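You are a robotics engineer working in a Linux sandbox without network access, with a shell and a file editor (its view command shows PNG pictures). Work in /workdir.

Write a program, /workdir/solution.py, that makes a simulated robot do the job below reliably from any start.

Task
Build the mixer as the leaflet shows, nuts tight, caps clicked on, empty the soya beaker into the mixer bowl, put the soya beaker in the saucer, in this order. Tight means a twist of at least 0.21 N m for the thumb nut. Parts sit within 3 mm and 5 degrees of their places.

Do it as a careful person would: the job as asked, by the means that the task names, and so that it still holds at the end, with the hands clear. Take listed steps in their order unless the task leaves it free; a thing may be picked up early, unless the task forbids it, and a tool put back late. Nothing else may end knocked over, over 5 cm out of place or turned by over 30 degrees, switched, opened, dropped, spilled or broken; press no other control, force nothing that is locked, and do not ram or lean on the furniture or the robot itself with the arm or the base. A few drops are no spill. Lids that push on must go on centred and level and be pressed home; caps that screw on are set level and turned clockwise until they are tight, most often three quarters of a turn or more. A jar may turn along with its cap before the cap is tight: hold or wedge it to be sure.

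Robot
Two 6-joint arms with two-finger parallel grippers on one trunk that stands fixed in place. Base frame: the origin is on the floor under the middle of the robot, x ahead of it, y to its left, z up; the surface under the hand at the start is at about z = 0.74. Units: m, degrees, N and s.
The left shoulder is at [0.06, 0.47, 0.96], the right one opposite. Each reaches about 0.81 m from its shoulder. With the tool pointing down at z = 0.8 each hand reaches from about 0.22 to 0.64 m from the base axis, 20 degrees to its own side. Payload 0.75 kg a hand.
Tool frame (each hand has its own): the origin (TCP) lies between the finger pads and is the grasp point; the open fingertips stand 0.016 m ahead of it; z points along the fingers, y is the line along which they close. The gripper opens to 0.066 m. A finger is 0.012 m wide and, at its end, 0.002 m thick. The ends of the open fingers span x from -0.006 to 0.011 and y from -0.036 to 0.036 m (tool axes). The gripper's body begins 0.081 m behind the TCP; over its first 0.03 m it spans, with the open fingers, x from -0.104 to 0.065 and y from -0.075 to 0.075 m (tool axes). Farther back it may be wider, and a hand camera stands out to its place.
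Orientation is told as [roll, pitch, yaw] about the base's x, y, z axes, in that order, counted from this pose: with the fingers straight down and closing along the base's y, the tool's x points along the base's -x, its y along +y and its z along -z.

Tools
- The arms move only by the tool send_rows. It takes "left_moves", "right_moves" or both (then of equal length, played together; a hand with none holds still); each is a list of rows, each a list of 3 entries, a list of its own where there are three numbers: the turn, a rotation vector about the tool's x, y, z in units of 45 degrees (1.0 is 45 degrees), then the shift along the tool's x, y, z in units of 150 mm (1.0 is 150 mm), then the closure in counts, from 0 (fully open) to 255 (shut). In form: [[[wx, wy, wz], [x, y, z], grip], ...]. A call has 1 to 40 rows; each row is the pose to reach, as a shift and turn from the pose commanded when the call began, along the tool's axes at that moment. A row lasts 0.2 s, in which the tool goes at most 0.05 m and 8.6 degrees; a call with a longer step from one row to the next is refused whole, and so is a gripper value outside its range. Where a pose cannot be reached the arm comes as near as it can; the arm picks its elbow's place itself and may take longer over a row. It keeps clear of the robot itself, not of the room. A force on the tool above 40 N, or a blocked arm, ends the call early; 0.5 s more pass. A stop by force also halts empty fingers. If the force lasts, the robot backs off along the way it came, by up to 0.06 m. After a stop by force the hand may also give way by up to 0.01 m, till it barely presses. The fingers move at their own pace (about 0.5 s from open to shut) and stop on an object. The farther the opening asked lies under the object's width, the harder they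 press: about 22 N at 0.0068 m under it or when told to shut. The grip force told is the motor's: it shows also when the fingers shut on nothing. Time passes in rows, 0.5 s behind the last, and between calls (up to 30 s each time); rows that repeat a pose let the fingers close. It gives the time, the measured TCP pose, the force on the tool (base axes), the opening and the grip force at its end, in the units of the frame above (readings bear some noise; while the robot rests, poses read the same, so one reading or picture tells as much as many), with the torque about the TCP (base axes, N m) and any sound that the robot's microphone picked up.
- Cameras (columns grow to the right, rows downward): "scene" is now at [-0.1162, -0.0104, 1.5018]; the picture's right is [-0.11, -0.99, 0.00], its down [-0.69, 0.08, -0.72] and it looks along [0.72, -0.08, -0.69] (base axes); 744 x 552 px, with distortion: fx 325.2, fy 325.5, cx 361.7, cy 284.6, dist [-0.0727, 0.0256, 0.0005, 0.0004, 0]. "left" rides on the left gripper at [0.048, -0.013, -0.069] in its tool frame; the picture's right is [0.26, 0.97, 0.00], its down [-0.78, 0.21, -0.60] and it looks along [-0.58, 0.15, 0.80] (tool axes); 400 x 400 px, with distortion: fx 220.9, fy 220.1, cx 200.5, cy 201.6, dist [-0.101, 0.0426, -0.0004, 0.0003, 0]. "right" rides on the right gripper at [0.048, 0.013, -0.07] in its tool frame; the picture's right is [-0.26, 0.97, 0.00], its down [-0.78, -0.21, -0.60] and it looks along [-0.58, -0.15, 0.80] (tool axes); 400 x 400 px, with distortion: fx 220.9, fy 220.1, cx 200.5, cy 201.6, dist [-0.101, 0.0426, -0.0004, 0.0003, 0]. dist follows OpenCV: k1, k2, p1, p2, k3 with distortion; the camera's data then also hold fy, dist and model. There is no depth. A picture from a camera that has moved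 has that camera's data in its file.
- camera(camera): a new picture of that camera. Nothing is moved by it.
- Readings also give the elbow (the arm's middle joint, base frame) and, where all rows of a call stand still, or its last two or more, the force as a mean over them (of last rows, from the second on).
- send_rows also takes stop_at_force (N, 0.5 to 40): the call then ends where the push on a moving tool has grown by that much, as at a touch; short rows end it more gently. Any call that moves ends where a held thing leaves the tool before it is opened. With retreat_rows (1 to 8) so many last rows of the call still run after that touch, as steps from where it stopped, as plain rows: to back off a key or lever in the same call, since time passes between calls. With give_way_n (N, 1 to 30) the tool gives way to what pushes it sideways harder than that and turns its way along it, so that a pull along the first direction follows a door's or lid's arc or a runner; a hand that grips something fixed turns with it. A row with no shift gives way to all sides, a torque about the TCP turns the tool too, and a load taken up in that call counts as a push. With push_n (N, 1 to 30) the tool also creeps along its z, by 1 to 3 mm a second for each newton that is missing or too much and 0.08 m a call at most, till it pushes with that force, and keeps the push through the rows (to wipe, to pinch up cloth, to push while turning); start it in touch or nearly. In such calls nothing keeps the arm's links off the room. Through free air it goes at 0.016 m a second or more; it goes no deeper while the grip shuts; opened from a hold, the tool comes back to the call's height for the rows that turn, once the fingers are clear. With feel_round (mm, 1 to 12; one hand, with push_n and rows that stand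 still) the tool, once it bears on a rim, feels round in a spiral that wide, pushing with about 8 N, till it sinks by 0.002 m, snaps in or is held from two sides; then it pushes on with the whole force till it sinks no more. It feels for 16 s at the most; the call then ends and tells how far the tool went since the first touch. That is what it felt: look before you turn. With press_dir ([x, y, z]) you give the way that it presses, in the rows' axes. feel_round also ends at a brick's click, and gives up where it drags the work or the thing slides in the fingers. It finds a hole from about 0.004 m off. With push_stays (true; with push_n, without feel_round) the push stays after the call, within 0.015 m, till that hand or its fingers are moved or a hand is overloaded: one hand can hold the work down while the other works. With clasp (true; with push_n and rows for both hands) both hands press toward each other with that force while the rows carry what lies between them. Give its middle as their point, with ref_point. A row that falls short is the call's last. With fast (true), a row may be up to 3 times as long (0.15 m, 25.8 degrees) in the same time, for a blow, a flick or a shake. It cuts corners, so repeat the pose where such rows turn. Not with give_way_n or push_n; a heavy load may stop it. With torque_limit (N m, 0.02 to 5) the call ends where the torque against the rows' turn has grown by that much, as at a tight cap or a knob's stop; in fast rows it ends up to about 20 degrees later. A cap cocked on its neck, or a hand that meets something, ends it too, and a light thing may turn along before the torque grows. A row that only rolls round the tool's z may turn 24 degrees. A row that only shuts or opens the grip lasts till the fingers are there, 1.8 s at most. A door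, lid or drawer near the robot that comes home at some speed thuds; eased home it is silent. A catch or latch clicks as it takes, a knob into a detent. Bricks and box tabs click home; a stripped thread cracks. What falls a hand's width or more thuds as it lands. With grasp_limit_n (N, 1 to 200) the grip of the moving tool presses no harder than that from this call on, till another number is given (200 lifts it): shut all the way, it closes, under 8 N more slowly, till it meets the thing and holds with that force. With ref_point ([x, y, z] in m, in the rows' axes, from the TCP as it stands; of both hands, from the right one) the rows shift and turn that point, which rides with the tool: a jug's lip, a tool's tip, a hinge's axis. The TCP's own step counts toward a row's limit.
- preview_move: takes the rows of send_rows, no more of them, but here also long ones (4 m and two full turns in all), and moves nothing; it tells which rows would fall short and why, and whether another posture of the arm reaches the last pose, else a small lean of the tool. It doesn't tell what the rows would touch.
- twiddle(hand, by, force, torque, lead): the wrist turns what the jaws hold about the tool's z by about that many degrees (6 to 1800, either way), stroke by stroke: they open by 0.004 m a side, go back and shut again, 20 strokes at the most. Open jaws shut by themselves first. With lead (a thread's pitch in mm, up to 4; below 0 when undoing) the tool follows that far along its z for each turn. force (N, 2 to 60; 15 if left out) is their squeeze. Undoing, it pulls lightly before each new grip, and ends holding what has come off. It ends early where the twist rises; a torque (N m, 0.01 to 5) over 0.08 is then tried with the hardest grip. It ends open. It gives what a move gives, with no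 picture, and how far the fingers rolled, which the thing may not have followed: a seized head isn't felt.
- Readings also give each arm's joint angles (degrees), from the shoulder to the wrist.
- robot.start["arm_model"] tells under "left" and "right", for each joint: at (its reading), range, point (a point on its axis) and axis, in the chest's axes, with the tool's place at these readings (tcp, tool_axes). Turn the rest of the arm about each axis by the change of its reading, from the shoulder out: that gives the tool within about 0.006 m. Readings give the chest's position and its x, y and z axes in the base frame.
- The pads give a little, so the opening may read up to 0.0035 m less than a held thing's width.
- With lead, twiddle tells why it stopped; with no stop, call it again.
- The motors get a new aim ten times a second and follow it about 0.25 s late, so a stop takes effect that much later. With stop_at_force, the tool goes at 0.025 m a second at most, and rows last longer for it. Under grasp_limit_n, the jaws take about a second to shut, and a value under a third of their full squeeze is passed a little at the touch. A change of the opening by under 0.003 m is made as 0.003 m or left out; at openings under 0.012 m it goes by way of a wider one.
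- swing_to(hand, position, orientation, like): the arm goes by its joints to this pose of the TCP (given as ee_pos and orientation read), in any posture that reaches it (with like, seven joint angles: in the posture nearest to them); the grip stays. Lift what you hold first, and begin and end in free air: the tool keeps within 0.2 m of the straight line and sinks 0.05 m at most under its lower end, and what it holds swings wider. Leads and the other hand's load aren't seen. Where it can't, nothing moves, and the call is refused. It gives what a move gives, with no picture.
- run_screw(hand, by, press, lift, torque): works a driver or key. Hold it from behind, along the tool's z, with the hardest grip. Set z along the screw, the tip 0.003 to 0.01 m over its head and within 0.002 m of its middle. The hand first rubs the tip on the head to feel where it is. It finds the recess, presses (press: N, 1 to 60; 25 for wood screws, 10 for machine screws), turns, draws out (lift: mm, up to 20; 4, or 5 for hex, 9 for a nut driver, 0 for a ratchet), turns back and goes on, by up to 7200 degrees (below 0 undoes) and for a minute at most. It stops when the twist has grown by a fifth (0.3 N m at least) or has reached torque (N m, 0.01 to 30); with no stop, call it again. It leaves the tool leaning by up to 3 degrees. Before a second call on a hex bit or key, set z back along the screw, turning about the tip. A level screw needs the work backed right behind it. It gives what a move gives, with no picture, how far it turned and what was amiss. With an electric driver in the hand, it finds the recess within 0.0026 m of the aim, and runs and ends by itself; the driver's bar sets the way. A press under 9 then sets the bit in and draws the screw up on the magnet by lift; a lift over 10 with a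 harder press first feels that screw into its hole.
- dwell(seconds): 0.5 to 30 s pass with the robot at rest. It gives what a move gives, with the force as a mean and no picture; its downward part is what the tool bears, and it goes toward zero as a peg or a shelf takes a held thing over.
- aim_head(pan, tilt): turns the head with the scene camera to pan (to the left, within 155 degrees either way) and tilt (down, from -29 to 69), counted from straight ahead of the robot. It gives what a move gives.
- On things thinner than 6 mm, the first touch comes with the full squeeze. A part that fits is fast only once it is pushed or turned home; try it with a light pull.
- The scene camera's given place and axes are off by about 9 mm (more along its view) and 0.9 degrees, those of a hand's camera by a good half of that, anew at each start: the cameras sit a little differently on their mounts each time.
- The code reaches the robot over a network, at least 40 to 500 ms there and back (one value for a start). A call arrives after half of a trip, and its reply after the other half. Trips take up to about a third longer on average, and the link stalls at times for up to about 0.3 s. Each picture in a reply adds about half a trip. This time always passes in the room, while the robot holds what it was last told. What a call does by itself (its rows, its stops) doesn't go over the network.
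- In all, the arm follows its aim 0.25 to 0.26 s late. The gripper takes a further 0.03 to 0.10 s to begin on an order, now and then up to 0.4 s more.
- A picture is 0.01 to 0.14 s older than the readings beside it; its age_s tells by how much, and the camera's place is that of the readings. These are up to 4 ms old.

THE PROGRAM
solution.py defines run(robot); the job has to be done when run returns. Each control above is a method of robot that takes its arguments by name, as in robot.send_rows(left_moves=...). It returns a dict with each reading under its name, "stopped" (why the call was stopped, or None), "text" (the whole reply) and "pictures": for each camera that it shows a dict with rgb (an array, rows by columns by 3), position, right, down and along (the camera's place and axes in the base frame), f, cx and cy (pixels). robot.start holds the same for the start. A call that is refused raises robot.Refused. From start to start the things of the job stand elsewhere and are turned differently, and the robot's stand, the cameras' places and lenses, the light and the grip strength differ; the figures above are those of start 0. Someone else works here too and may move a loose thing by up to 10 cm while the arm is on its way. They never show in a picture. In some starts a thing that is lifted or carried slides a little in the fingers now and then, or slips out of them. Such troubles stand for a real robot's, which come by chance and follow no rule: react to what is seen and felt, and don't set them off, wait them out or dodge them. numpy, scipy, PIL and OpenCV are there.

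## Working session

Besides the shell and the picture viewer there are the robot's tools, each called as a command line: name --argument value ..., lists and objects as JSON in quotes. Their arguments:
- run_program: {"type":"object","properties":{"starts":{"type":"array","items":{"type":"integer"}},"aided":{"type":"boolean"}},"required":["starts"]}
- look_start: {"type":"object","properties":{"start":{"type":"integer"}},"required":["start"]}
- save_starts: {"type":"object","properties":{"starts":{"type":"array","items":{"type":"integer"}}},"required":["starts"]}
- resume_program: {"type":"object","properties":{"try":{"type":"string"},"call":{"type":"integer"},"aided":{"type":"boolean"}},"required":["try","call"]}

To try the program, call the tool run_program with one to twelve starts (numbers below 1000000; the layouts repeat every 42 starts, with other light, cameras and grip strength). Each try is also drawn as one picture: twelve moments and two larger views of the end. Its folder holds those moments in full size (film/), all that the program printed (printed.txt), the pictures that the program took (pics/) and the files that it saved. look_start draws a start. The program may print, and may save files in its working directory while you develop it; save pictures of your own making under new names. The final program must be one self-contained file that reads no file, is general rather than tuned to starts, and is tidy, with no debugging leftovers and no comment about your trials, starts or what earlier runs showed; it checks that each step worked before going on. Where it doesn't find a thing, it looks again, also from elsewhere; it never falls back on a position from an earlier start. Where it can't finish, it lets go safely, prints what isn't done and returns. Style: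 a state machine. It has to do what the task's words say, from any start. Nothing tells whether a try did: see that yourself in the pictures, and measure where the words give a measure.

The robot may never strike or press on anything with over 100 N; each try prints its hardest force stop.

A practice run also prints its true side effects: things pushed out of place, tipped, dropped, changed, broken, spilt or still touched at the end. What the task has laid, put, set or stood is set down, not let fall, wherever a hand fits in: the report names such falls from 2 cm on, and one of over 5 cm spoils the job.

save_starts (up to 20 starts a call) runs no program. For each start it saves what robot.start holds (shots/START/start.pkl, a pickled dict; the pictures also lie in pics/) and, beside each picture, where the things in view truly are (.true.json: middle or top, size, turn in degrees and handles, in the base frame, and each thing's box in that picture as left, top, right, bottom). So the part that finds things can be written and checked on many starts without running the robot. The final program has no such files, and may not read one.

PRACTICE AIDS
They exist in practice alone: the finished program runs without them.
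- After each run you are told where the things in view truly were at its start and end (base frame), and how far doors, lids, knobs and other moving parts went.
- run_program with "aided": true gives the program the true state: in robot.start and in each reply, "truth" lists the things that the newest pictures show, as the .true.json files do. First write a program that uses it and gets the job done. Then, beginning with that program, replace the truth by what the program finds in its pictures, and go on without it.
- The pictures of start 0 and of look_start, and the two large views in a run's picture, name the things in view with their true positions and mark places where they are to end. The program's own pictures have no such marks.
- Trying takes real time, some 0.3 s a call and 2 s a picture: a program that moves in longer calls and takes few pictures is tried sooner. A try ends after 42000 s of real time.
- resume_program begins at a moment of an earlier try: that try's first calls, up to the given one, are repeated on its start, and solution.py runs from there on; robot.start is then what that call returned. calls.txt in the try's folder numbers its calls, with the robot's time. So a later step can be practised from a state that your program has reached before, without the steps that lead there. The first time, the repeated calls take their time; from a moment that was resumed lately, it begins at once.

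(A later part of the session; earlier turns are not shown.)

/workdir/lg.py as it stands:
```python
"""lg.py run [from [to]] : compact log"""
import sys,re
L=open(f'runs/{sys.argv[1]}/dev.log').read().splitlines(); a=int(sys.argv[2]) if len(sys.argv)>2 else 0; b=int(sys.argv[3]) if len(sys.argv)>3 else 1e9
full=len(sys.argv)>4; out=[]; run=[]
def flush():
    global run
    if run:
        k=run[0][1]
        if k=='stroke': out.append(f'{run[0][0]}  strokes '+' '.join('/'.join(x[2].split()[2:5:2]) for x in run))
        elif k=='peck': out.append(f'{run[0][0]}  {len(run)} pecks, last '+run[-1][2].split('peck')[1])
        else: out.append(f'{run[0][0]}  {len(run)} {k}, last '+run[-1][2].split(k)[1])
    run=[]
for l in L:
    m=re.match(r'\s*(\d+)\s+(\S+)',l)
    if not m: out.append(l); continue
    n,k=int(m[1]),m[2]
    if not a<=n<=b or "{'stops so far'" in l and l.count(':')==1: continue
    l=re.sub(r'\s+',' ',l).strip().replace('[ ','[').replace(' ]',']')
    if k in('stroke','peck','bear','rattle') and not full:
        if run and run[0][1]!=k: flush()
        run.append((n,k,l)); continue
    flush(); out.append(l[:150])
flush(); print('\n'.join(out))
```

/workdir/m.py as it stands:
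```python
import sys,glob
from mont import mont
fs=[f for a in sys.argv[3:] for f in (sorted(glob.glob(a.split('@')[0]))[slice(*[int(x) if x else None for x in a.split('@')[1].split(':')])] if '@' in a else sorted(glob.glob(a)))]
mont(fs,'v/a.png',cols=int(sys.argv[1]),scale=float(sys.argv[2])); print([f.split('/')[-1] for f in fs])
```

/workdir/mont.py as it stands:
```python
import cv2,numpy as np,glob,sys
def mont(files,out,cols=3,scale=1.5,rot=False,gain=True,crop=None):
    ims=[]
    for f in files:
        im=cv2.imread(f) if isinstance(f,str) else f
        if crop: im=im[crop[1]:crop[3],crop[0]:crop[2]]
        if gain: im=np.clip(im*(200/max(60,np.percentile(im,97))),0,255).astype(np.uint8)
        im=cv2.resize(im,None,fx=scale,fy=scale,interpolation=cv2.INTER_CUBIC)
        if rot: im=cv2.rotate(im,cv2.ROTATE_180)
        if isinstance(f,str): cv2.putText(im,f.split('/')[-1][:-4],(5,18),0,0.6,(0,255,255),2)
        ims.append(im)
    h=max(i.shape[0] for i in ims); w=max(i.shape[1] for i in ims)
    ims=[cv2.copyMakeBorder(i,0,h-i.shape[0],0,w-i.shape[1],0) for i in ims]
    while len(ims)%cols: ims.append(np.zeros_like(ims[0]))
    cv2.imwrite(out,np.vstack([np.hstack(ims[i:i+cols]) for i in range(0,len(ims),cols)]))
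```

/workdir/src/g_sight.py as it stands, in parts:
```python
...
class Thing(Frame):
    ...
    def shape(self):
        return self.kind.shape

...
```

```bash
cd /workdir && python lg.py 046_start7 | cut -c1-170
```

```text
0 == wake (fit the bowl) t 0
18 == survey (fit the bowl) t 19
39 find beaker True 0.67 [299. 169.3 782.7]
39 == walk_stand (fit the bowl) t 73
48  4 bear, last  [2.6 1.5 0.] at [501.5 -185.9 792.9] read [-19.2 -8.7 -10.] gap 7.8
54 pull right -1.0 [70. 0.] [466.5 -62.4 74.5] want [500.9 -57.9 91.] guess [499.6 -60. 91.3]
58 == walk_stand (fit the bowl) t 126
67  7 bear, last  [-12.5 -12.6 0.] at [444.6 60.1 819.] read [28.9 11.1 -0.4] gap 4.2
74 !! {'stopped': 'stopped in row 4 (left hand): the arm was blocked; the commanded pose is now the measured one', 'stops so far': 1, 'stopped in row 
74  1 bear, last  [-14.2 -15.7 0.] at [442.7 60.5 818.4] read [-3.5 0.2 -0.2] gap 4.2
77 pull left 1.0 [-67.6 -18.1] [503.8 -59.3 89.5] want [471.7 -72.6 106.] guess [473.5 -59.3 104.2]
81 == walk_stand (fit the bowl) t 173
89  6 bear, last  [-2.1 -6.2 0.] at [371.3 -3.7 794.2] read [-7.7 19.3 -7.9] gap 7.8
97 pull left 1.0 [-70.7 -70.7] [471.5 -54.5 103.4] want [444.6 -105.2 125.6] guess [442.5 -104.5 126.4]
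101 == walk_stand (fit the bowl) t 215
110  3 bear, last  [4.6 -0. 0.] at [384. 13.3 795.9] read [-6.3 5.8 -3.6] gap 5.3
115 pull right 1.0 [21.7 12.5] [438. -106.5 124.6] want [448.6 -100.8 118.6] guess [445.2 -96.1 119.]
119 == walk_stand (fit the bowl) t 255
127  3 bear, last  [-1.3 -2.2 0.] at [356. -21.6 792.2] read [15.2 19.8 -0.5] gap 7.8
132 pull right 1.0 [-31.8 -31.8] [448.3 -99.9 119.5] want [435.4 -118.6 130.] guess [435.4 -117.2 129.6]
136 == walk_stand (fit the bowl) t 289
136 == make_room (fit the bowl) t 289
140 make_out nut True 0.98 axis [-0. -0. 10.]
140 pick nut right cost 0.5 lean 0 w 28 [315.2 -160.3 746.9] -> [500. -444. 740.]
145 look stand:False 0.40
150 look stand:False 0.35
150 gap 25.0 in hand [-4.7 -0.7 1.4] turn [1. -3.5 0.]
158 == seek (fit the bowl) t 341
165 find stand True 0.71 [432.9 -117.5 809.2]
165 == make_room (fit the bowl) t 356
165 pick bridge right cost 2.1 lean 0 w 12 [247.8 -71.9 744.9] -> [608. -468. 740.]
178 gap 10.9 in hand [2.6 -0.3 0.3] turn [0.1 -0.4 -10.7]
186 == make_room (fit the bowl) t 404
191 make_out crank cap True 1.15 axis [-8.7 5. 0.]
195 make_out bush True 1.00 axis [-0. 0. 10.]
195 == fetch (fit the bowl) t 432
195 pick bowl left cost 0.3 lean 0 w 2 [518.8 273.5 775.5] -> [433.6 -117.9 753.8]
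207 gap 3.4 in hand [-1.7 -2.5 3.4] turn [0.5 0.8 1.7]
207 == fit (fit the bowl) t 458
215  1 pecks, last  off [0. 0.] at [-2. 1.2 1.5]
220 let go at [-3. 1.6 0.8] seen True [-0.7 -0.8 -0.9]
220 == check_seat (fit the bowl) t 484
225 == fetch (fit the paddle) t 500
225 pick paddle right cost 0.0 lean 0 w 12 [557.6 -356. 806.5] -> [433.6 -119.5 756.]
239 gap 10.9 in hand [1. 0.9 0.5] turn [-0.7 -0.5 -0.2]
239 == fit (fit the paddle) t 526
243 look stand:False 0.37
246  1 pecks, last  off [0. 0.] at [-2.9 -1.5 11.8]
251  3 rattle, last  2.2 [-0.9 2.3 1.9]
265 look stand:False 0.43
265 let go at [-1. 2.3 1.9] seen True [-0.2 -0. -1.3]
265 == check_seat (fit the paddle) t 592
269 == fetch (fit the sleeve) t 598
269 pick sleeve right cost 0.0 lean 0 w 20 [338.4 -346.9 795.5] -> [355.1 -20.9 753.9]
281 gap 17.6 in hand [-1.5 -1.9 1.1] turn [1.7 -1.6 0.]
281 == fit (fit the sleeve) t 621
288  16 pecks, last  off [-1.2 2.] at [-0.8 2.2 119.2]
382 let go at [-0.1 2.2 -2.3] seen True [-0.3 0.4 0.2]
382 == check_seat (fit the sleeve) t 824
386 == fetch (fit the sleeve) t 832
386 pick sleeve right cost 0.0 lean 0 w 20 [338.3 -286.8 795.5] -> [509.7 -216.7 754.]
397 gap 17.6 in hand [-0.8 -1.8 -1.1] turn [1.2 0.2 0.]
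397 == fit (fit the sleeve) t 852
405  1 pecks, last  off [0. 0.] at [-0.1 -0.2 117.2]
410  1 rattle, last  84.0 [0.6 -0.5 77.8]
420 let go at [0.1 0.2 0.5] seen True [-0.7 0.1 0.4]
420 == check_seat (fit the sleeve) t 904
424 == fetch (fit the bridge) t 913
424 pick bridge right cost 0.2 lean 0 w 42 [607.5 -467.5 745.] -> [433.7 -117.8 849.2]
438 gap 41.2 in hand [0.1 -0.4 1.8] turn [0.2 -0.3 -0.1]
438 == fit (fit the bridge) t 940
440 look stand:False 0.39
442 look stand:False 0.42
447 look stand:False 0.35
449  1 pecks, last  off [0. 0.] at [0.2 -1.3 27.5]
451 look stand:False 0.35
453  2 pecks, last  off [1.2 0.] at [1.1 0.1 27.5]
461 look stand:False 0.39
465  1 pecks, last  off [-1.2 0.] at [-2. 0.5 23.3]
470  1 rattle, last  9.7 [-0.7 1.5 1.]
475 look stand:False 0.30
475 let go at [-0.8 1.7 1.4] seen False [0.4 0.1 -0.5]
475 == check_seat (fit the bridge) t 1017
479 == fetch (fit the bush) t 1024
479 pick bush right cost 0.6 lean 15 w 30 [433. -273.8 749.5] -> [433.5 -117.5 848.9]
493 gap 28.6 in hand [1. -0.6 3.9] turn [0.3 0.5 0.1]
493 == fit (fit the bush) t 1052
495 look stand:False 0.37
497 look stand:False 0.32
499  1 pecks, last  off [0. 0.] at [-1.7 -1. 35.5]
506 look stand:False 0.29
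506 let go at [0.5 1.2 0.] seen True [0.1 0.7 -0.3]
506 == check_seat (fit the bush) t 1076
510 == fetch (fit the nut) t 1084
514 make_out nut True 0.98 axis [-0. -0. 10.]
514 pick nut right cost 0.6 lean 30 w 28 [302. -502. 747.] -> [355.2 -20.5 859.5]
525 gap 26.7 in hand [2.1 -0.6 -0.3] turn [0.8 1.1 0.4]
525 == fit (fit the nut) t 1114
528 look stand:False 0.46
535  10 pecks, last  off [2. 1.1] at [1.9 0.5 14.3]
585 let go at [1.8 0.9 7.5] seen True [-0.7 0.3 7.]
585 == check_seat (fit the nut) t 1235
589 look stand:False 0.45
589 == tighten_nut (fit the nut) t 1243
601  strokes 295/-0.02 295/-0.06 294/-0.09 294/-0.05 294/-0.04 295/-0.05 294/-0.07 174/0.24 3/0.19 17/0.27
711 == fetch (fit the nut) t 1506
711 pick nut right cost 0.3 lean 0 w 28 [497.1 -444.8 746.6] -> [513. -214. 859.1]
725 gap 25.0 in hand [-2. -0.9 0.8] turn [0.8 -3. -0.]
725 == fit (fit the nut) t 1534
732  13 pecks, last  off [0.6 2.2] at [-0.3 2.3 13.9]
796  1 rattle, last  9.8 [0.4 2.5 5.3]
801 let go at [0.2 2.5 5.4] seen True [0.5 -0.1 6.3]
801 == check_seat (fit the nut) t 1687
805 == tighten_nut (fit the nut) t 1694
817  strokes 295/-0.07 294/-0.08 295/-0.10 294/-0.09
852 look nut:False 0.84
858  strokes 294/-0.11 294/-0.06 294/-0.05 143/0.19
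894 == fetch (fit the crank) t 1914
894 pick crank right cost 0.3 lean 0 w 16 [461.7 -526.9 756.9] -> [427.4 -122.7 869.1]
908 gap 14.9 in hand [2.1 -0.5 0.4] turn [-0.1 -0.3 -0.1]
908 == fit (fit the crank) t 1941
910 look stand:False 0.33
912 look stand:False 0.35
914  1 pecks, last  off [0. 0.] at [-0.6 -1.1 15.]
918 look stand:False 0.32
922 look stand:False 0.38
922 let go at [3.3 0.3 1.3] seen True [0.6 -1. 0.5]
922 == check_seat (fit the crank) t 1967
926 == fetch (fit the crank cap) t 1975
926 pick crank cap right cost 2.4 lean 30 w 21 [427.5 -398.7 750.6] -> [384.8 -65.7 875.6]
929 look crank cap:False 0.00
930 look crank cap:False 0.00
930 SETBACK the crank cap is not where it was seen fetch/pick_up/take_hold/confirm
930 == recover (fit the crank cap) t 1984
933 == seek (fit the crank cap) t 1990
940 find crank cap True 0.93 [411.5 -449. 750.5]
940 == fetch (fit the crank cap) t 2006
944 make_out crank cap True 1.14 axis [-9.7 -2.4 -0.]
944 pick crank cap right cost 2.1 lean 15 w 21 [411.9 -449.2 750.5] -> [485.5 -424.5 750.6]
957 gap 20.2 in hand [-0.3 -0.2 -1.7] turn [0.2 -1.2 -0.6]
965 == fetch (fit the crank cap) t 2062
970 make_out crank cap True 1.15 axis [-5. 8.7 -0.]
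970 pick crank cap right cost 1.8 lean 30 w 21 [477.7 -407.9 750.4] -> [384.2 -63.7 875.5]
981 gap 20.4 in hand [1.9 -0.4 -1.5] turn [0.1 -0. 0.2]
981 == fit (fit the crank cap) t 2095
988  5 pecks, last  off [0.6 1.] at [-0.4 0.3 14.8]
1009 let go at [-2.1 1.3 9.4] seen True [-0.8 0.1 -0.3]
1009 == check_seat (fit the crank cap) t 2152
1013 == press_cap (fit the crank cap) t 2161
1023 !! {'heard': 'snap', 'stops so far': 1}
1023  4 bear, last  [-0. -0. -18.] at [379.8 -63.4 911.] read [6.5 8.9 34.2] gap 4.0
1027 !! {'stopped': 'stopped in row 4 (right hand): the force on the tool passed its limit at 40 N (the readings are from after the stop); the command
1027  1 bear, last  [-0. -0. -22.] at [379.6 -63.4 911.2] read [-3.4 -4.7 0.8] gap 4.0
1031 SETBACK the crank cap did not click press_cap
1031 == recover (fit the crank cap) t 2194
1034 == press_cap (fit the crank cap) t 2199
1045  4 bear, last  [-0. -0. -18.] at [379.8 -62.3 911.1] read [-1.6 -1.7 28.8] gap 4.2
1049 !! {'stopped': 'stopped in row 3 (right hand): the force on the tool passed its limit at 40 N (the readings are from after the stop); the command
1049  1 bear, last  [-0. -0. -22.] at [380. -62.2 911.2] read [-1.6 -2.1 1.5] gap 4.0
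1053 SETBACK the crank cap did not click press_cap
1053 == recover (fit the crank cap) t 2229
1056 == press_cap (fit the crank cap) t 2234
1066  3 bear, last  [-0. -0. -14.] at [376.9 -63. 910.7] read [0.1 1.1 24.3] gap 3.6
1069 !! {'stopped': 'stopped in row 4 (right hand): the force on the tool passed its limit at 40 N (the readings are from after the stop); the command
1069  1 bear, last  [-0. -0. -18.] at [377. -62.6 910.8] read [-1.7 -2.9 1.1] gap 4.0
1073 == fetch (fit the shaft cap) t 2261
1078 make_out shaft cap True 1.30 axis [0. 0. 10.]
1078 pick shaft cap right cost 0.5 lean 15 w 18 [366.3 -536.4 748.] -> [426.1 -121.2 880.7]
1091 gap 16.4 in hand [0.2 -0.5 0.5] turn [-0.2 -0.6 -0.1]
1091 == fit (fit the shaft cap) t 2299
1098  1 pecks, last  off [0. 0.] at [-0. 0.5 6.2]
1103 look stand:False 0.38
1103 let go at [0.7 1.3 3.1] seen True [0.5 0.2 1.5]
1103 == check_seat (fit the shaft cap) t 2322
1106 look stand:False 0.42
1107 look stand:False 0.39
1107 == seek (fit the shaft cap) t 2329
1113 find stand False 0.17 [427.2 -122.8 810.]
1113 == seek (fit the shaft cap) t 2345
1113 == survey (fit the shaft cap) t 2345
1136 find stand True 0.63 [427.9 -123.9 809.6]
1136 == press_cap (fit the shaft cap) t 2414
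1142 look stand:False 0.41
1149  1 bear, last  [-0. -0. -6.] at [428.6 -121.8 899.2] read [2.1 2.7 13.6] gap 4.2
1150 !! {'heard': 'snap', 'stops so far': '4, the hardest at 40 N'}
1150  3 bear, last  [-0. -0. -18.] at [430.5 -122.9 898.] read [9.7 8.9 35.4] gap 4.2
1153 !! {'stopped': 'stopped in row 3 (right hand): the force on the tool passed its limit at 40 N (the readings are from after the stop); the command
1153  1 bear, last  [-0. -0. -22.] at [430.3 -123.8 898.3] read [-6.8 -5.6 -2.4] gap 4.2
1157 look stand:False 0.42 shaft cap:False 0.88
1157 SETBACK the shaft cap did not click press_cap
1157 == recover (fit the shaft cap) t 2462
1160 == seek (fit the shaft cap) t 2467
1165 look crank cap:False 0.84
1167 find stand False 0.27 [427.7 -123.6 809.5]
1167 == seek (fit the shaft cap) t 2481
1167 == survey (fit the shaft cap) t 2481
1188 find stand True 0.62 [427.8 -124. 809.7]
1188 == press_cap (fit the shaft cap) t 2547
1193 look stand:False 0.37
1197  4 bear, last  [-0. -0. -18.] at [426.6 -123.5 897.7] read [11. 10.1 33.4] gap 4.0
1201 !! {'stopped': 'stopped in row 4 (right hand): the force on the tool passed its limit at 40 N (the readings are from after the stop); the command
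1201  1 bear, last  [-0. -0. -22.] at [426.3 -124. 898.] read [-5.6 -5.1 -2.2] gap 4.2
1205 look stand:False 0.36
1205 SETBACK the shaft cap did not click press_cap
1205 == recover (fit the shaft cap) t 2584
1208 == seek (fit the shaft cap) t 2589
1215 find stand False 0.29 [427.8 -123.6 809.6]
1215 == seek (fit the shaft cap) t 2603
1215 == survey (fit the shaft cap) t 2603
1236 find stand True 0.59 [428. -123.9 809.6]
1236 == press_cap (fit the shaft cap) t 2672
1241 look stand:False 0.39
1245  4 bear, last  [-0. -0. -18.] at [427.4 -126.4 897.6] read [11.8 10.6 33.3] gap 4.2
1249 !! {'stopped': 'stopped in row 3 (right hand): the force on the tool passed its limit at 40 N (the readings are from after the stop); the command
1249  1 bear, last  [-0. -0. -22.] at [426.8 -126.3 897.9] read [-5.1 -4.9 -0.7] gap 4.2
1253 look stand:False 0.38
1253 SETBACK the shaft cap did not click press_cap
1253 == recover (fit the shaft cap) t 2714
1256 == seek (fit the shaft cap) t 2719
1263 find stand False 0.30 [427.8 -123.7 809.6]
1263 == seek (fit the shaft cap) t 2733
1263 == survey (fit the shaft cap) t 2733
1284 find stand True 0.59 [428.7 -123.7 809.6]
1284 == press_cap (fit the shaft cap) t 2790
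1289 look stand:False 0.43
1294  4 bear, last  [-0. -0. -18.] at [429.9 -124.4 897.8] read [1.1 0.9 29.7] gap 4.0
1298 !! {'stopped': 'stopped in row 4 (right hand): the force on the tool passed its limit at 40 N (the readings are from after the stop); the command
1298  1 bear, last  [-0. -0. -22.] at [429.9 -124.4 898.] read [-4.6 -2.5 -0.6] gap 4.0
1302 look stand:False 0.44
1302 SETBACK the shaft cap did not click press_cap
1302 == recover (fit the shaft cap) t 2832
1305 == seek (fit the shaft cap) t 2837
1312 find stand False 0.23 [428.3 -123.5 809.6]
1312 == seek (fit the shaft cap) t 2851
1312 == survey (fit the shaft cap) t 2851
1333 find stand True 0.66 [427.1 -123.5 809.5]
1333 == press_cap (fit the shaft cap) t 2913
1338 look stand:False 0.41
1342  4 bear, last  [-0. -0. -18.] at [429.9 -123.9 897.5] read [2.3 2.2 33.2] gap 4.0
1346 !! {'stopped': 'stopped in row 3 (right hand): the force on the tool passed its limit at 40 N (the readings are from after the stop); the command
1346  1 bear, last  [-0. -0. -22.] at [429.8 -123.7 897.7] read [-3. -1.3 0.4] gap 4.0
1350 SETBACK the shaft cap did not click press_cap
1350 == recover (fit the shaft cap) t 2949
1353 == press_cap (fit the shaft cap) t 2954
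1357 look stand:False 0.43
1365  4 bear, last  [-0. -0. -18.] at [429.2 -123.4 897.3] read [6.5 6.1 32.6] gap 4.2
1369 !! {'stopped': 'stopped in row 4 (right hand): the force on the tool passed its limit at 40 N (the readings are from after the stop); the command
1369  1 bear, last  [-0. -0. -22.] at [429.3 -123.5 897.6] read [-3.2 -2.2 0.] gap 4.2
1373 == empty_beaker (empty the beaker) t 2986
1373 pick beaker right cost 7.3 lean 45 w 54 [299.6 168.4 782.9] -> [351. -122.9 839.9]
1384 gap 54.2 in hand [-0.7 -0.7 -0.3] turn [0.5 -1.8 -0.5]
1406 == place_beaker (put the beaker in the saucer) t 3087
1406 pick beaker left cost 0.2 lean 0 w 54 [297.5 168.1 782.6] -> [322.1 310.2 742.7]
1420 gap 53.8 in hand [1.8 -0.3 -0.8] turn [0.3 0.8 -0.]
1432 SETBACK there are still beans in the beaker place_beaker
1432 == recover (empty the beaker) t 3144
1435 == empty_beaker (empty the beaker) t 3149
1435 pick beaker left cost 5.9 lean 0 w 54 [325.1 308.8 787.4] -> [380. 108. 740.]
1447 gap 54.6 in hand [0.2 -0.4 -1.6] turn [0.3 0.5 0.]
1456 == empty_beaker (empty the beaker) t 3209
1456 pick beaker right cost 3.5 lean 38 w 54 [380.1 108.1 782.6] -> [350.9 -123.2 840.]
1471 gap 54.2 in hand [0.8 0.3 -1.7] turn [-0. -0.6 -0.]
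1492 == place_beaker (put the beaker in the saucer) t 3320
1492 pick beaker left cost 0.2 lean 0 w 54 [379.5 106.9 782.6] -> [321.9 310.3 742.7]
1508 gap 54.0 in hand [1.5 -0.4 -0.4] turn [0.3 0.2 0.]
1519 SETBACK there are still beans in the beaker place_beaker
1519 == recover (empty the beaker) t 3382
1522 == empty_beaker (empty the beaker) t 3387
1522 pick beaker left cost 6.0 lean 0 w 54 [324.4 308.5 788.2] -> [380. 108. 740.]
1536 gap 54.4 in hand [1. -0.2 -1.] turn [0.1 0.7 0.]
1544 == empty_beaker (empty the beaker) t 3449
1544 pick beaker right cost 3.5 lean 38 w 54 [379.7 108. 782.6] -> [350.6 -123. 840.2]
1560 gap 54.6 in hand [0.6 -0.5 -0.6] turn [0.1 -1.6 -0.2]
1562 look stand:None 0.00
1581 == place_beaker (put the beaker in the saucer) t 3563
1581 pick beaker left cost 0.2 lean 0 w 54 [380.1 108. 782.6] -> [322. 310.4 742.6]
1595 gap 54.8 in hand [1. -0.4 0.4] turn [0.2 0.5 0.]
1606 SETBACK there are still beans in the beaker place_beaker
1606 == recover (empty the beaker) t 3621
1609 == empty_beaker (empty the beaker) t 3626
1609 pick beaker left cost 6.0 lean 0 w 54 [325.6 308.1 787.2] -> [380. 108. 740.]
1620 gap 53.8 in hand [0.6 -0.3 -0.7] turn [0.3 0.6 -0.]
1628 == empty_beaker (empty the beaker) t 3682
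1628 pick beaker right cost 3.2 lean 45 w 54 [380.6 107.2 782.6] -> [350.4 -122.8 840.3]
1644 gap 55.2 in hand [1.5 0.3 2.7] turn [-0.2 1.4 -0.2]
1664 == place_beaker (put the beaker in the saucer) t 3795
1664 pick beaker left cost 0.2 lean 0 w 54 [380.7 109.6 782.6] -> [321.9 310.2 742.6]
1676 gap 54.6 in hand [2.2 -0.4 -0.9] turn [0.2 0.5 0.]
1687 SETBACK there are still beans in the beaker place_beaker
1687 == recover (empty the beaker) t 3850
1690 == empty_beaker (empty the beaker) t 3854
1690 pick beaker left cost 5.6 lean 0 w 54 [323.7 309.7 787.3] -> [380. 108. 740.]
1700 gap 53.6 in hand [0.2 -0.5 -0.8] turn [0.3 0.5 0.]
1709 == empty_beaker (empty the beaker) t 3908
1709 pick beaker right cost 3.2 lean 45 w 54 [381.5 106.2 782.5] -> [350.8 -123.4 840.3]
1724 gap 54.8 in hand [3.2 -0.5 0.4] turn [0.3 0.7 0.3]
1743 == place_beaker (put the beaker in the saucer) t 4014
1743 pick beaker left cost 0.2 lean 0 w 54 [382. 106.6 782.6] -> [321.8 310.1 742.6]
1757 gap 54.4 in hand [0.8 -0.4 -0.4] turn [0.2 0.2 0.]
1768 SETBACK there are still beans in the beaker place_beaker
1768 == recover (empty the beaker) t 4073
1771 == empty_beaker (empty the beaker) t 4078
1771 pick beaker left cost 5.6 lean 0 w 54 [322.4 307.9 786.9] -> [380. 108. 740.]
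1783 gap 54.8 in hand [0.2 -0.2 -1.] turn [0.1 0.4 0.]
1791 == empty_beaker (empty the beaker) t 4133
1791 pick beaker right cost 3.2 lean 45 w 54 [380.9 106.4 782.5] -> [350.8 -123.5 840.3]
1807 gap 54.2 in hand [1.4 -1.2 -1.9] turn [0.6 -0.3 0.6]
1827 == place_beaker (put the beaker in the saucer) t 4244
1827 pick beaker left cost 0.2 lean 0 w 54 [382.2 106.5 782.6] -> [321.7 309.8 742.6]
1842 gap 54.6 in hand [1.8 0. -0.3] turn [-0.2 0.8 0.]
1853 SETBACK there are still beans in the beaker place_beaker
1853 == give_up (empty the beaker) t 4305
1854 stand [427.2 -124.2 128.7] t 4313 setbacks 14
```

```bash
cd /workdir && ls runs/046_start7/look | tr '\n' ' ' | cut -c1-1500; python m.py 3 0.62 runs/046_start7/look/0145.jpg runs/046_start7/look/0440.jpg runs/046_start7/look/0918.jpg runs/046_start7/look/1157.jpg runs/046_start7/look/1432.jpg runs/046_start7/look/1519.jpg
```

```text
0020.jpg 0022.jpg 0024.jpg 0026.jpg 0029.jpg 0031.jpg 0033.jpg 0035.jpg 0037.jpg 0039.jpg 0043.jpg 0045.jpg 0055.jpg 0058.jpg 0062.jpg 0064.jpg 0078.jpg 0081.jpg 0084.jpg 0086.jpg 0098.jpg 0101.jpg 0105.jpg 0107.jpg 0116.jpg 0119.jpg 0122.jpg 0124.jpg 0133.jpg 0136.jpg 0138.jpg 0140.jpg 0140m.jpg 0143.jpg 0145.jpg 0150.jpg 0152.jpg 0158.jpg 0161.jpg 0163.jpg 0165.jpg 0168.jpg 0172.jpg 0178.jpg 0180.jpg 0186.jpg 0189.jpg 0191.jpg 0191m.jpg 0193.jpg 0195.jpg 0195m.jpg 0199.jpg 0202.jpg 0207.jpg 0209.jpg 0211.jpg 0220.jpg 0224.jpg 0225.jpg 0228.jpg 0231.jpg 0239.jpg 0241.jpg 0243.jpg 0265.jpg 0268.jpg 0269.jpg 0272.jpg 0274.jpg 0281.jpg 0283.jpg 0285.jpg 0290.jpg 0300.jpg 0311.jpg 0319.jpg 0331.jpg 0343.jpg 0354.jpg 0365.jpg 0382.jpg 0385.jpg 0386.jpg 0389.jpg 0391.jpg 0397.jpg 0399.jpg 0401.jpg 0420.jpg 0423.jpg 0424.jpg 0427.jpg 0429.jpg 0438.jpg 0440.jpg 0442.jpg 0447.jpg 0451.jpg 0461.jpg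 0475.jpg 0478.jpg 0479.jpg 0482.jpg 0485.jpg 0493.jpg 0495.jpg 0497.jpg 0506.jpg 0509.jpg 0510.jpg 0512.jpg 0514.jpg 0514m.jpg 0517.jpg 0520.jpg 0525.jpg 0528.jpg 0530.jpg 0537.jpg 0546.jpg 0556.jpg 0565.jpg 0575.jpg 0585.jpg 0588.jpg 0589.jpg 0592.jpg 0605.jpg 0606.jpg 0616.jpg 0617.jpg 0627.jpg 0628.jpg 0638.jpg 0639.jpg 0649.jpg 0650.jpg 0657.jpg 0658.jpg 0667.jpg 0668.jpg 0681.jpg 0682.jpg 0697.jpg 0698.jpg 0711.jpg 0714.jpg 0717.jpg 0725.jpg 0727.jpg 0729.jpg 0734.jpg 0747.jpg 0756.jpg 0765.jpg 0775.jpg 0784.jpg 0801.jpg 0804.jpg 0805.jpg 0808.jpg 0821.jpg 0822.jpg 0830.jpg 0831.jpg 08
['0145.jpg', '0440.jpg', '0918.jpg', '1157.jpg', '1432.jpg', '1519.jpg']
```

View /workdir/v/a.png

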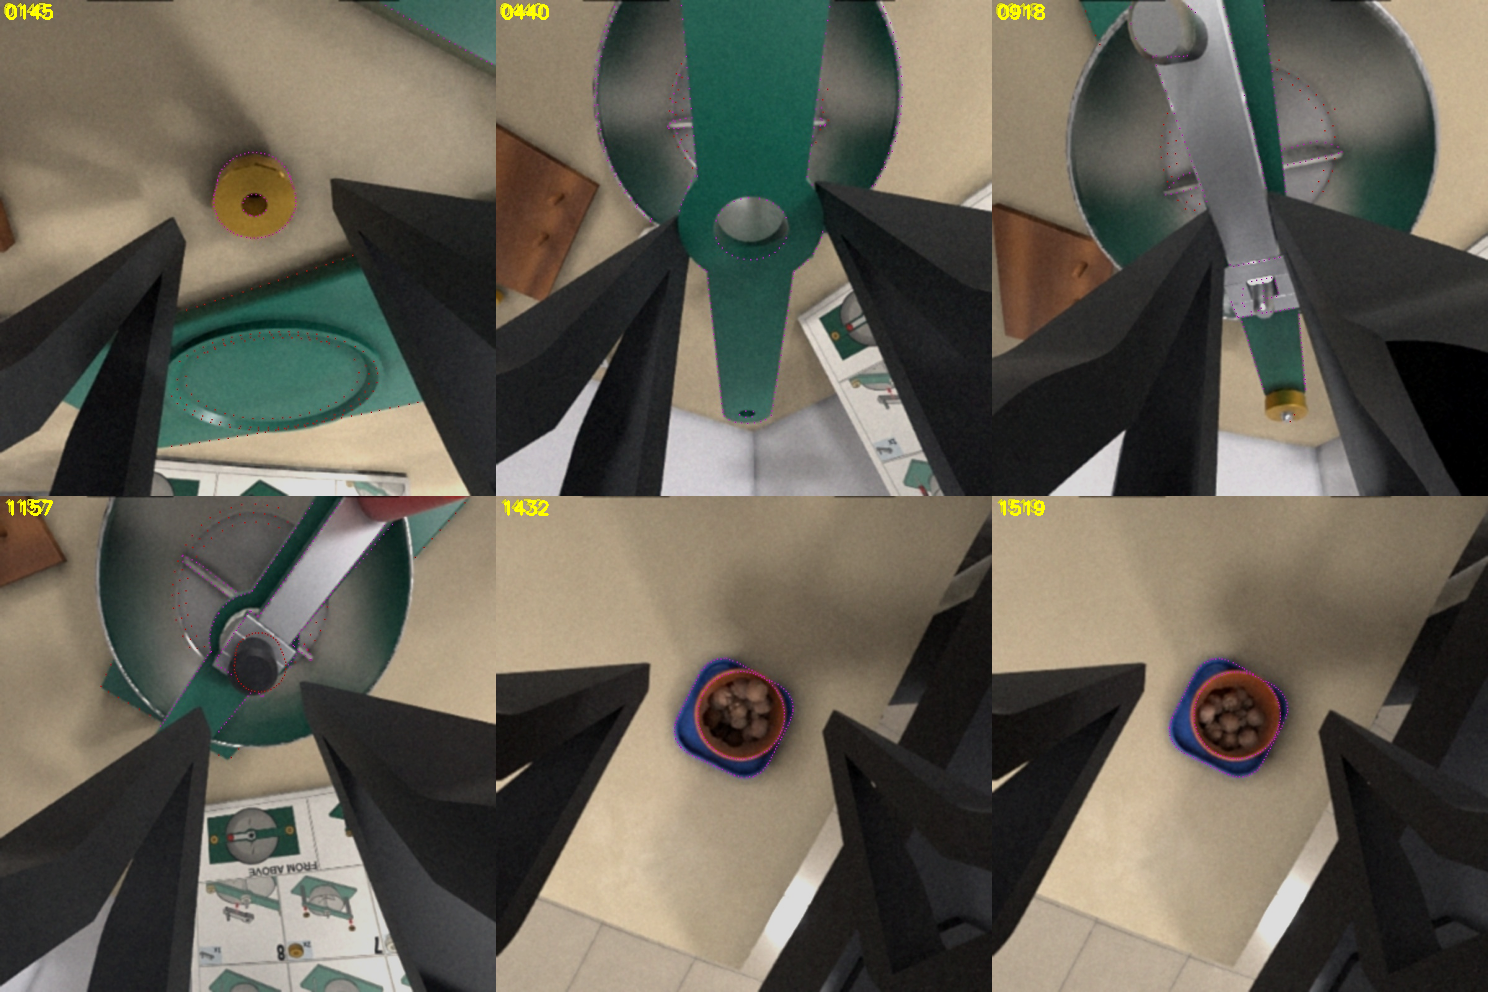

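```bash
cd /workdir && ls runs/046_start7 runs/046_start7/film; python m.py 3 0.62 runs/046_start7/look/1606.jpg runs/046_start7/look/1687.jpg runs/046_start7/look/1768.jpg runs/046_start7/look/1853.jpg runs/046_start7/look/1726.jpg runs/046_start7/look/1809.jpg; cat runs/046_start7/printed.txt | tail -20
```

```text
runs/046_start7:
calls.txt
ck
dev.log
film
film.png
look
looks.pkl
pics
printed.txt
solution.py

runs/046_start7/film:
00_0s.png
01_98s.png
02_206s.png
03_401s.png
04_775s.png
05_1065s.png
06_1463s.png
07_2006s.png
08_2744s.png
09_3219s.png
10_3774s.png
11_4313s.png
['1606.jpg', '1687.jpg', '1768.jpg', '1853.jpg', '1726.jpg', '1809.jpg']
Not done: empty the beaker
```

View /workdir/v/a.png

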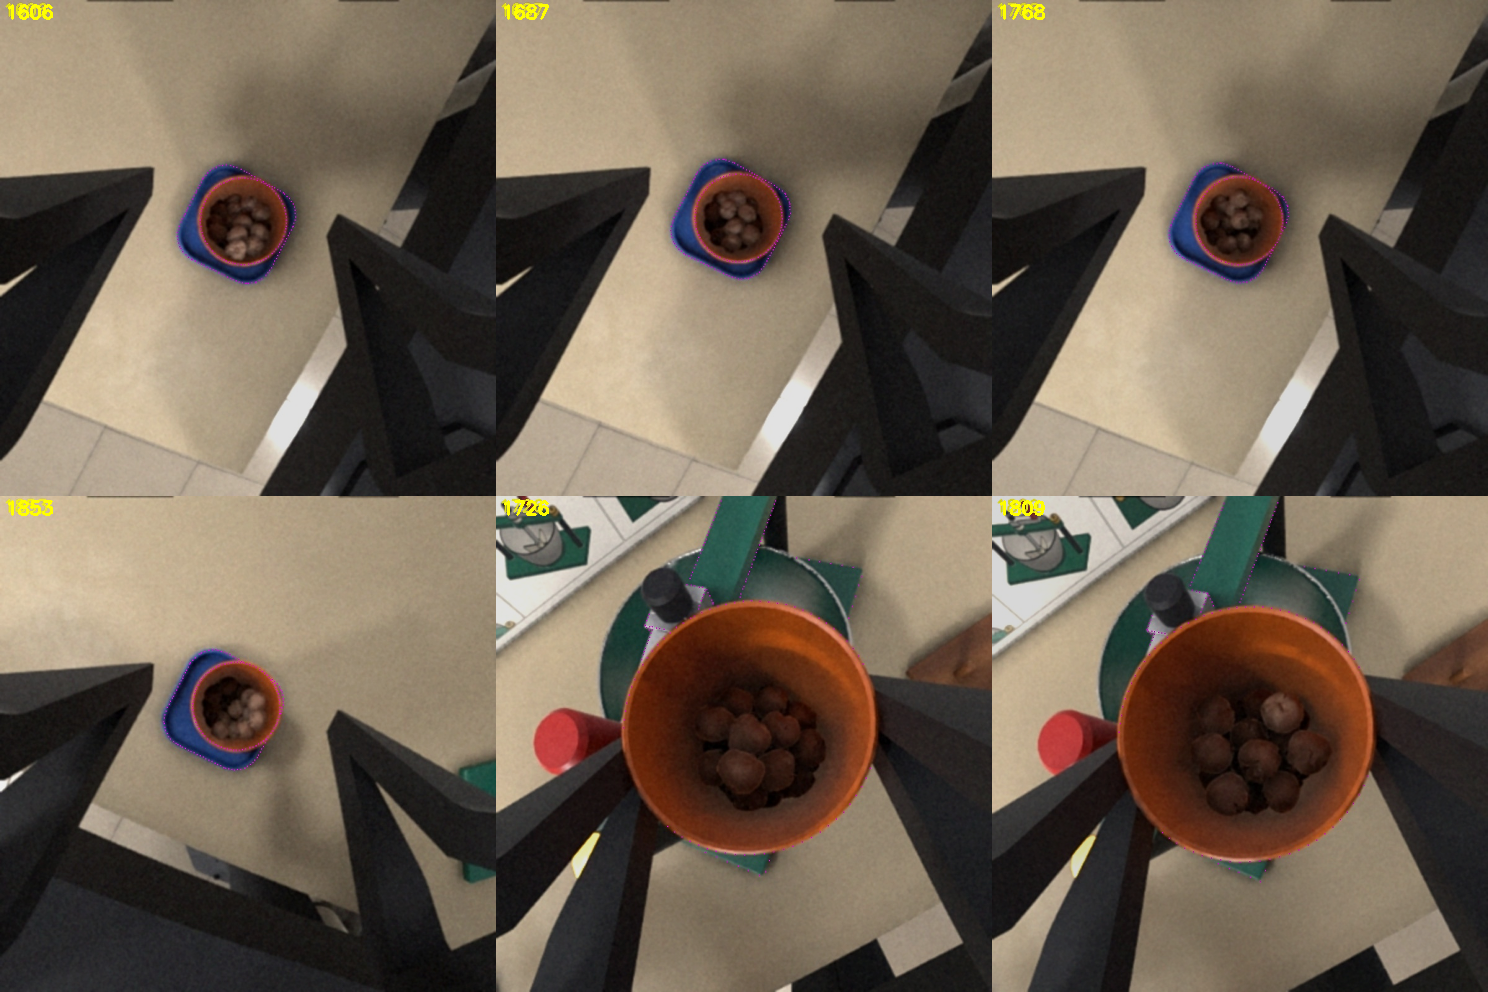

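```bash
cd /workdir && python - <<'E'
import cv2,pickle,numpy as np
im=cv2.imread('runs/046_start7/film.png'); print(im.shape)
h=im.shape[0]
cv2.imwrite('v/a.png',im[int(h*0.55):])
E
sed -n '1385,1410p' runs/046_start7/calls.txt | cut -c1-200
```

```text
(1000, 1280, 3)
1385 3027.8 s send_rows
1386 3029.4 s send_rows
1387 3029.7 s camera
1388 3031.9 s send_rows
1389 3034.7 s send_rows
1390 3036.7 s send_rows
1391 3041.7 s send_rows
1392 3043.7 s send_rows
1393 3052.4 s send_rows
1394 3055.4 s send_rows
1395 3057.3 s send_rows
1396 3064.3 s send_rows
1397 3073.2 s send_rows
1398 3074.7 s send_rows
1399 3075.0 s camera
1400 3077.8 s send_rows
1401 3079.7 s send_rows
1402 3082.0 s send_rows
1403 3083.0 s send_rows
1404 3084.3 s send_rows
1405 3086.7 s send_rows
1406 3087.0 s camera
1407 3088.5 s send_rows
1408 3095.3 s send_rows
1409 3100.9 s send_rows
1410 3101.2 s camera
```

View /workdir/v/a.png

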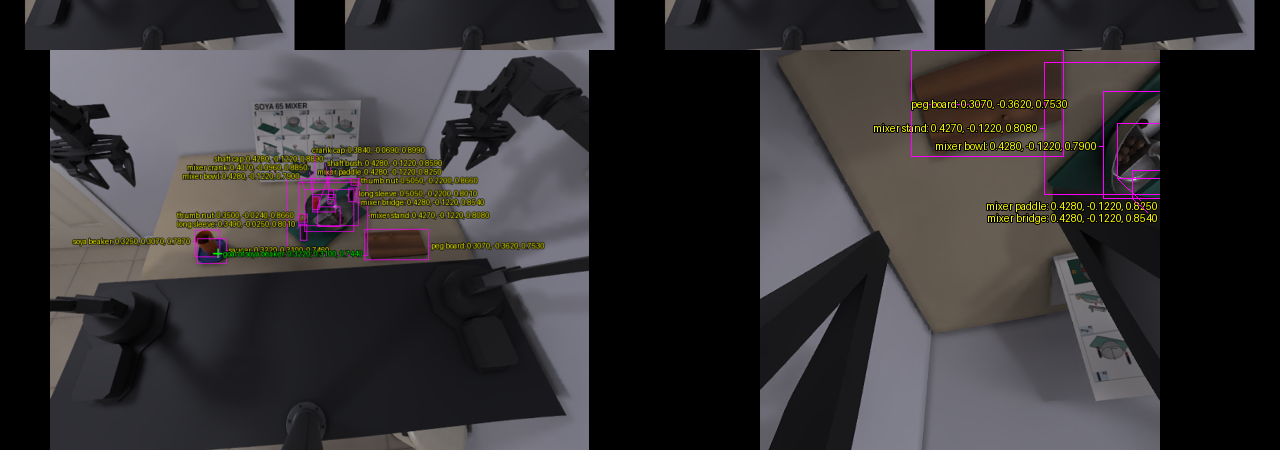

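```bash
cd /workdir && cat dev/dry.py dry.sh dev/lib.py | head -150; cat dev/build.py; sed -n 1,60p src/a_geom.py
```

```text
"""dry run of the planning on true layouts: python dev/dry.py starts..."""
exec(open('/workdir/dev/lib.py').read())
import traceback
def true_pose(t,cap_turn=-np.pi/2):
    k=KINDS[NAMES[t['name']]]; R=rot_z(t['yaw']*DEG)
    if t['tilt']>60: R=rot_z(t['yaw']*DEG+cap_turn)@rot_y(round(t['tilt']/90)*90*DEG)
    return resting_pose(k.shape,R,np.array(t['centre'][:2]),t['foot_top_z'][0])
LOG=[]; STOP='finish'; MAXFAIL=3; VERBOSE=bool(os.environ.get('V'))
def fake_send(self,commands,**o):
    self.rows=getattr(self,'rows',0)+len(self.rows_for(commands))+3
    self.command=commands[-1].copy(); self.q=self.command+self.play(self.command)[0]; self.stopped=None
    self.gap=self.OPENING*(1-self.grip/255)
    if self.grip==255: self.gap=self.closing
    if 'torque_limit' in o: self.stopped='torque'; self.q[5]-=1; self.command[5]-=1
    self.twist=-.45; self.heard+='click'; return {}
Arm.send=fake_send
Arm.learn_play=lambda *a:None
def fake_wake(self):
    self.q=self.inverse(self.home); self.command=self.q.copy(); self.camera=CAM[self.side]; self.closing=.026
Hand.wake=fake_wake
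def fake_look(self,*w,**k):
    self.view=None; self.seen={t:True for t in w}; self.looks=getattr(self,'looks',0)+1; return True
Hand.look=fake_look
_take=Hand.take
def take(self,thing,grasp):
    self.closing=grasp.pinch.width; _take(self,thing,grasp)
Hand.take=take
_lg=Hand.let_go
def lg(self): _lg(self); self.closing=.026
Hand.let_go=lg
_pull=pull
def pull(hand,stand,drag,grasp):
    hand.closing=.008; _pull(hand,stand,drag,grasp); hand.closing=.026; LOG.append('pull%s%d'%(hand.side[0],norm(drag.way)*1e3))
Arm.bear=lambda self,q,f,p:self.ramp(q-self.play(q)[0],2,2)
_dip=Arm.dip
Arm.dip=lambda self,point,depth:_dip(self,point,min(depth,.006))
def fwi(self,entry,depth=0): self.hand.move(self.goal(entry)); return True
def wd(self): self.hand.move(self.goal(0)); return True
Fitting.find_way_in=fwi; Fitting.work_down=wd
def make_out(thing,views): thing.known=thing.examined=True; return True
def shows_beans(*a): return False
def measure_table(*a): pass
def find(thing,views,enough=0):
    T=TRUE.get(thing)
    if T is None: return False
    thing.reset(thing.estimator,T,variances(1,1)); thing.known=True; return True
_pick=pick_up
def pick_up(thing,plan):
    LOG.append('%s:%s%.1f'%(thing.name.replace(' ','_'),plan.hand.side[0],plan.cost)); _pick(thing,plan)
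_sd=set_down
def set_down(hand,target,*a):
    LOG[-1]+='>(%d,%d)'%tuple(target[:2,3]*1e3); _sd(hand,target,*a)
_travel=Hand.travel
def travel(self,goal):
    try: _travel(self,goal)
    except Setback:
        if os.environ.get('R'):
            ob=self.world.obstacles(); out=''
            for h in np.arange(min(self.pose[2,3],goal[2,3]),1.16,.05):
                u,d=self.way_up(ob,self.pose,h),self.way_up(ob,goal,h); a=u and d and list(self.level_ways(self.tool_at(u[-1]),self.tool_at(d[-1])) if self.held and self.held.kind.vessel else self.joint_ways(u[-1],d[-1]))
                out+=' '+'u'*(not u)+'d'*(not d)+('' if not(u and d) else 'a' if not a else '%.0f'%(1e3*max(min(self.clearance(ob,self.tool_at(q)) for q in w) for w in a)))
            print('  route',self.held and self.held.name,(self.q/DEG).round(),'%.0f'%(1e3*self.clearance(ob,self.pose)),self.pose[:3,3],'->',(self.readings_for(goal)/DEG).round(),'%.0f'%(1e3*self.clearance(ob,goal)),goal[:3,3],out)
        raise
Hand.travel=travel
def draw(job):
    im=np.full((390,660,3),255,np.uint8); px=lambda p:np.round(np.c_[(.54-p[:,1])*500,(.92-p[:,0])*500]).astype(np.int32)
    for t in job.world.standing():
        for c in [t.shape.cloud]: cv2.polylines(im,[cv2.convexHull(px(apply(t.pose,c)))],True,(0,0,0))
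    return im
def dry(s):
    global CAM,TRUE
    st=pickle.load(open(f'/workdir/shots/{s}/start.pkl','rb'))
    class Rb:
        start=st
        class Refused(Exception): pass
        def camera(s,camera): return st
    job=Job(Rb()); W=job.world; CAM={h.side:Camera(h) for h in job.hands}; TRUE={}; LOG.clear()
    L=layout(s)
    for t in L:
        if t['name'] in NAMES:
            c=[x for x in W.all(NAMES[t['name']]) if x not in TRUE]
            if c: TRUE[c[0]]=true_pose(t)
    S=TRUE[W['stand']]; TRUE[W['leaflet']]=pose(p=[np.clip(S[0,3]+.26,.75,.86),-.05,TABLE_Z])
    if W['board'] not in TRUE:
        a,b=[TRUE[x][:3,3] for x in W.all('sleeve')]; TRUE[W['board']]=pose(rot_z(np.pi/2),[(a[0]+b[0])/2-.02,(a[1]+b[1])/2-.05,TABLE_Z])
    for x in W.things:
        if x not in TRUE: print('   missing',x.name); TRUE[x]=pose(p=[.55,-.55,TABLE_Z])
    W.table[0]=[min(.29,min(apply(T,x.shape.corners)[:,0].min() for x,T in TRUE.items())-.02),min(-.64,min(T[1,3] for T in TRUE.values())-.05)]; W.wall=W.table[0,1]-.033
    t0=time.process_time()
    state=job.wake; job.fail=[]
    while state and state.__name__!=STOP:
        try: state=state()
        except Setback as e:
            where='/'.join(f.name for f in traceback.extract_tb(e.__traceback__)[1:] if 'src' in f.filename); job.fail.append(where+': '+str(e)); LOG.append('!')
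            if len(job.fail)>=MAXFAIL: break
            state=job.recover
        except Exception: traceback.print_exc(file=sys.stdout); break
    if VERBOSE: print('   ',' '.join(LOG))
    print(s,'OK' if not job.left_to_do() else 'FAIL%d'%len(job.left_to_do()),'t%.0f'%(time.process_time()-t0),'rows',sum(h.rows for h in job.hands),np.round(place_of(job.stand.pose)*[1e3,1e3,57.3]).astype(int),'pulls',sum('pull' in x for x in LOG),'moves',sum('>' in x for x in LOG)-1,[x for x in LOG if ':' in x and float(x.split(':')[1][1:].split('>')[0])>4.5] or '',*dict.fromkeys(job.fail),flush=True)
    return job
if __name__=='__main__':
    for s in sys.argv[1:]: job=dry(int(s))
#!/bin/bash
# dry.sh starts... : two at a time
cd /workdir; a=(); b=(); i=0; for s in "$@"; do if ((i++%2)); then b+=($s); else a+=($s); fi; done
(timeout ${T:-570} python dev/dry.py ${a[@]} > /tmp/d0.txt 2>&1 & timeout ${T:-570} python dev/dry.py ${b[@]} > /tmp/d1.txt 2>&1; wait); cat /tmp/d0.txt /tmp/d1.txt | cut -c1-${W:-330}
import glob,pickle,time,sys,os,json
os.environ.setdefault('OMP_NUM_THREADS','1'); os.environ.setdefault('OPENBLAS_NUM_THREADS','1')
for _f in sorted(glob.glob('/workdir/src/*.py')):
    exec(compile(open(_f).read(),_f,'exec'))
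sys.path.insert(0,'/workdir')
from mont import mont
from plot import panel,grid
np.set_printoptions(precision=3,suppress=True,linewidth=190)
def canvas(pic,z=2):
    im=np.clip(pic.level*np.array([200,180,150])*0.9,0,255).astype(np.uint8)[:,:,::-1]
    return cv2.resize(np.ascontiguousarray(im),None,fx=z,fy=z,interpolation=cv2.INTER_CUBIC)
def dots(im,px,col,z=2):
    for u,v in px:
        u=int(round((u+.5)*z-.5));v=int(round((v+.5)*z-.5))
        if 0<=u<im.shape[1]-1 and 0<=v<im.shape[0]-1: im[v:v+(2 if z>1.9 else 1),u:u+(2 if z>1.9 else 1)]=col
from scipy.spatial import cKDTree
def tool_read(r,side):
    return pose(Rotation.from_euler('xyz',r[side+'_orientation'],degrees=True).as_matrix()@TOOL_DOWN,r[side+'_ee_pos'])
def shape_jac(fit,shapes,h):
    """normal displacement (px) of the fit's samples per unit parameter"""
    c=fit.seen; T=fit.pose; back=inv(T); eye=back[:3,3]
    base=fit.shape.outline(eye); idx=cKDTree(base[:,:3]).query(apply(back,c.points))[1]
    key=lambda r: np.c_[r[:,:3],r[:,3:9]*2e-3*np.array([0,0,0,1,1,1])]
    B=base[idx]; p0=fit.picture.project(apply(T,B[:,:3])); cols=[]
    for s in shapes:
        R=s.outline(eye); d,j=cKDTree(key(R)).query(key(B))
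        dp=R[j,:3]-B[:,:3]; dp-=B[:,3:6]*(dp*B[:,3:6]).sum(1,keepdims=True)
        cols.append(np.where(d<2.5e-3,((fit.picture.project(apply(T,B[:,:3]+dp))-p0)*c.normal).sum(1)/h,0))
    return np.array(cols).T
def resid(fit):
    """residual of samples at the final pose, weights"""
    c=fit.contour(fit.pose); place,trust,gate,inner=fit.profiles(c); vote=trust*gate/(1+(place/1.5)**2)**2
    b=vote.argmax(1); r=np.arange(c.count); fit.seen=c
    return place[r,b],vote[r,b]
def table_colour(pic):
    px=pic.rgb.reshape(-1,3)[::7]+1; a=np.log(px[:,0]/px[:,1]); b=np.log(px[:,1]/px[:,2])
    return np.median(px[(px.mean(1)>60)&(a>-.1)&(a<.4)&(b>0.0)&(b<.6)],0)
sys.path.insert(0,'/workdir/dev'); exec(open('/workdir/dev/replay.py').read())
import sys,glob
parts=[open(f).read().rstrip('\n')+'\n\n\n' for f in sorted(glob.glob('/workdir/src/*.py'))]
parts+=[open(f).read().rstrip('\n')+'\n\n\n' for f in sys.argv[1:]]
open('/workdir/solution.py','w').write(''.join(parts).rstrip('\n')+'\n')
import ast,collections
names=collections.Counter()
for n in ast.parse(open('/workdir/solution.py').read()).body:
    if isinstance(n,(ast.FunctionDef,ast.ClassDef)): names[n.name]+=1
    if isinstance(n,ast.Assign):
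        for t in n.targets:
            for x in ast.walk(t):
                if isinstance(x,ast.Name) and isinstance(x.ctx,ast.Store): names[x.id]+=1
d=[k for k,v in names.items() if v>1 and k not in('_','run','RESUME','UNTIL')]
if d: print('DUPLICATES',d)
exec(open('/workdir/solution.py').read(),{'__name__':'s'})
import contextlib
import functools
import itertools
from collections import Counter, namedtuple

import cv2
import numpy as np
from scipy.spatial import ConvexHull
from scipy.spatial.transform import Rotation

# ---------------------------------------------------------------------------
# Geometry
# ---------------------------------------------------------------------------

MM = 1e-3
DEG = np.pi / 180
TABLE_Z = 0.74
UP = np.array([0.0, 0.0, 1.0])
TOOL_DOWN = np.diag([-1.0, 1.0, -1.0])


def unit(v):
    v = np.asarray(v, float)
    return v / np.maximum(np.linalg.norm(v, axis=-1, keepdims=True), 1e-12)


def norm(v):
    return float(np.linalg.norm(v))


def first(entry):
    return entry[0]


def wrap(angle, period=2 * np.pi):
    return (angle + period / 2) % period - period / 2


def cross(a, b):
    a, b = np.asarray(a), np.asarray(b)
    return a[..., [1, 2, 0]] * b[..., [2, 0, 1]] - a[..., [2, 0, 1]] * b[..., [1, 2, 0]]


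def skew(v):
    return np.array([[0, -v[2], v[1]], [v[2], 0, -v[0]], [-v[1], v[0], 0]])


def rot_x(a):
    c, s = np.cos(a), np.sin(a)
    return np.array([[1, 0, 0], [0, c, -s], [0, s, c]])


def rot_y(a):
    c, s = np.cos(a), np.sin(a)
    return np.array([[c, 0, s], [0, 1, 0], [-s, 0, c]])


def rot_z(a):
    c, s = np.cos(a), np.sin(a)
    return np.array([[c, -s, 0], [s, c, 0], [0, 0, 1]])
```

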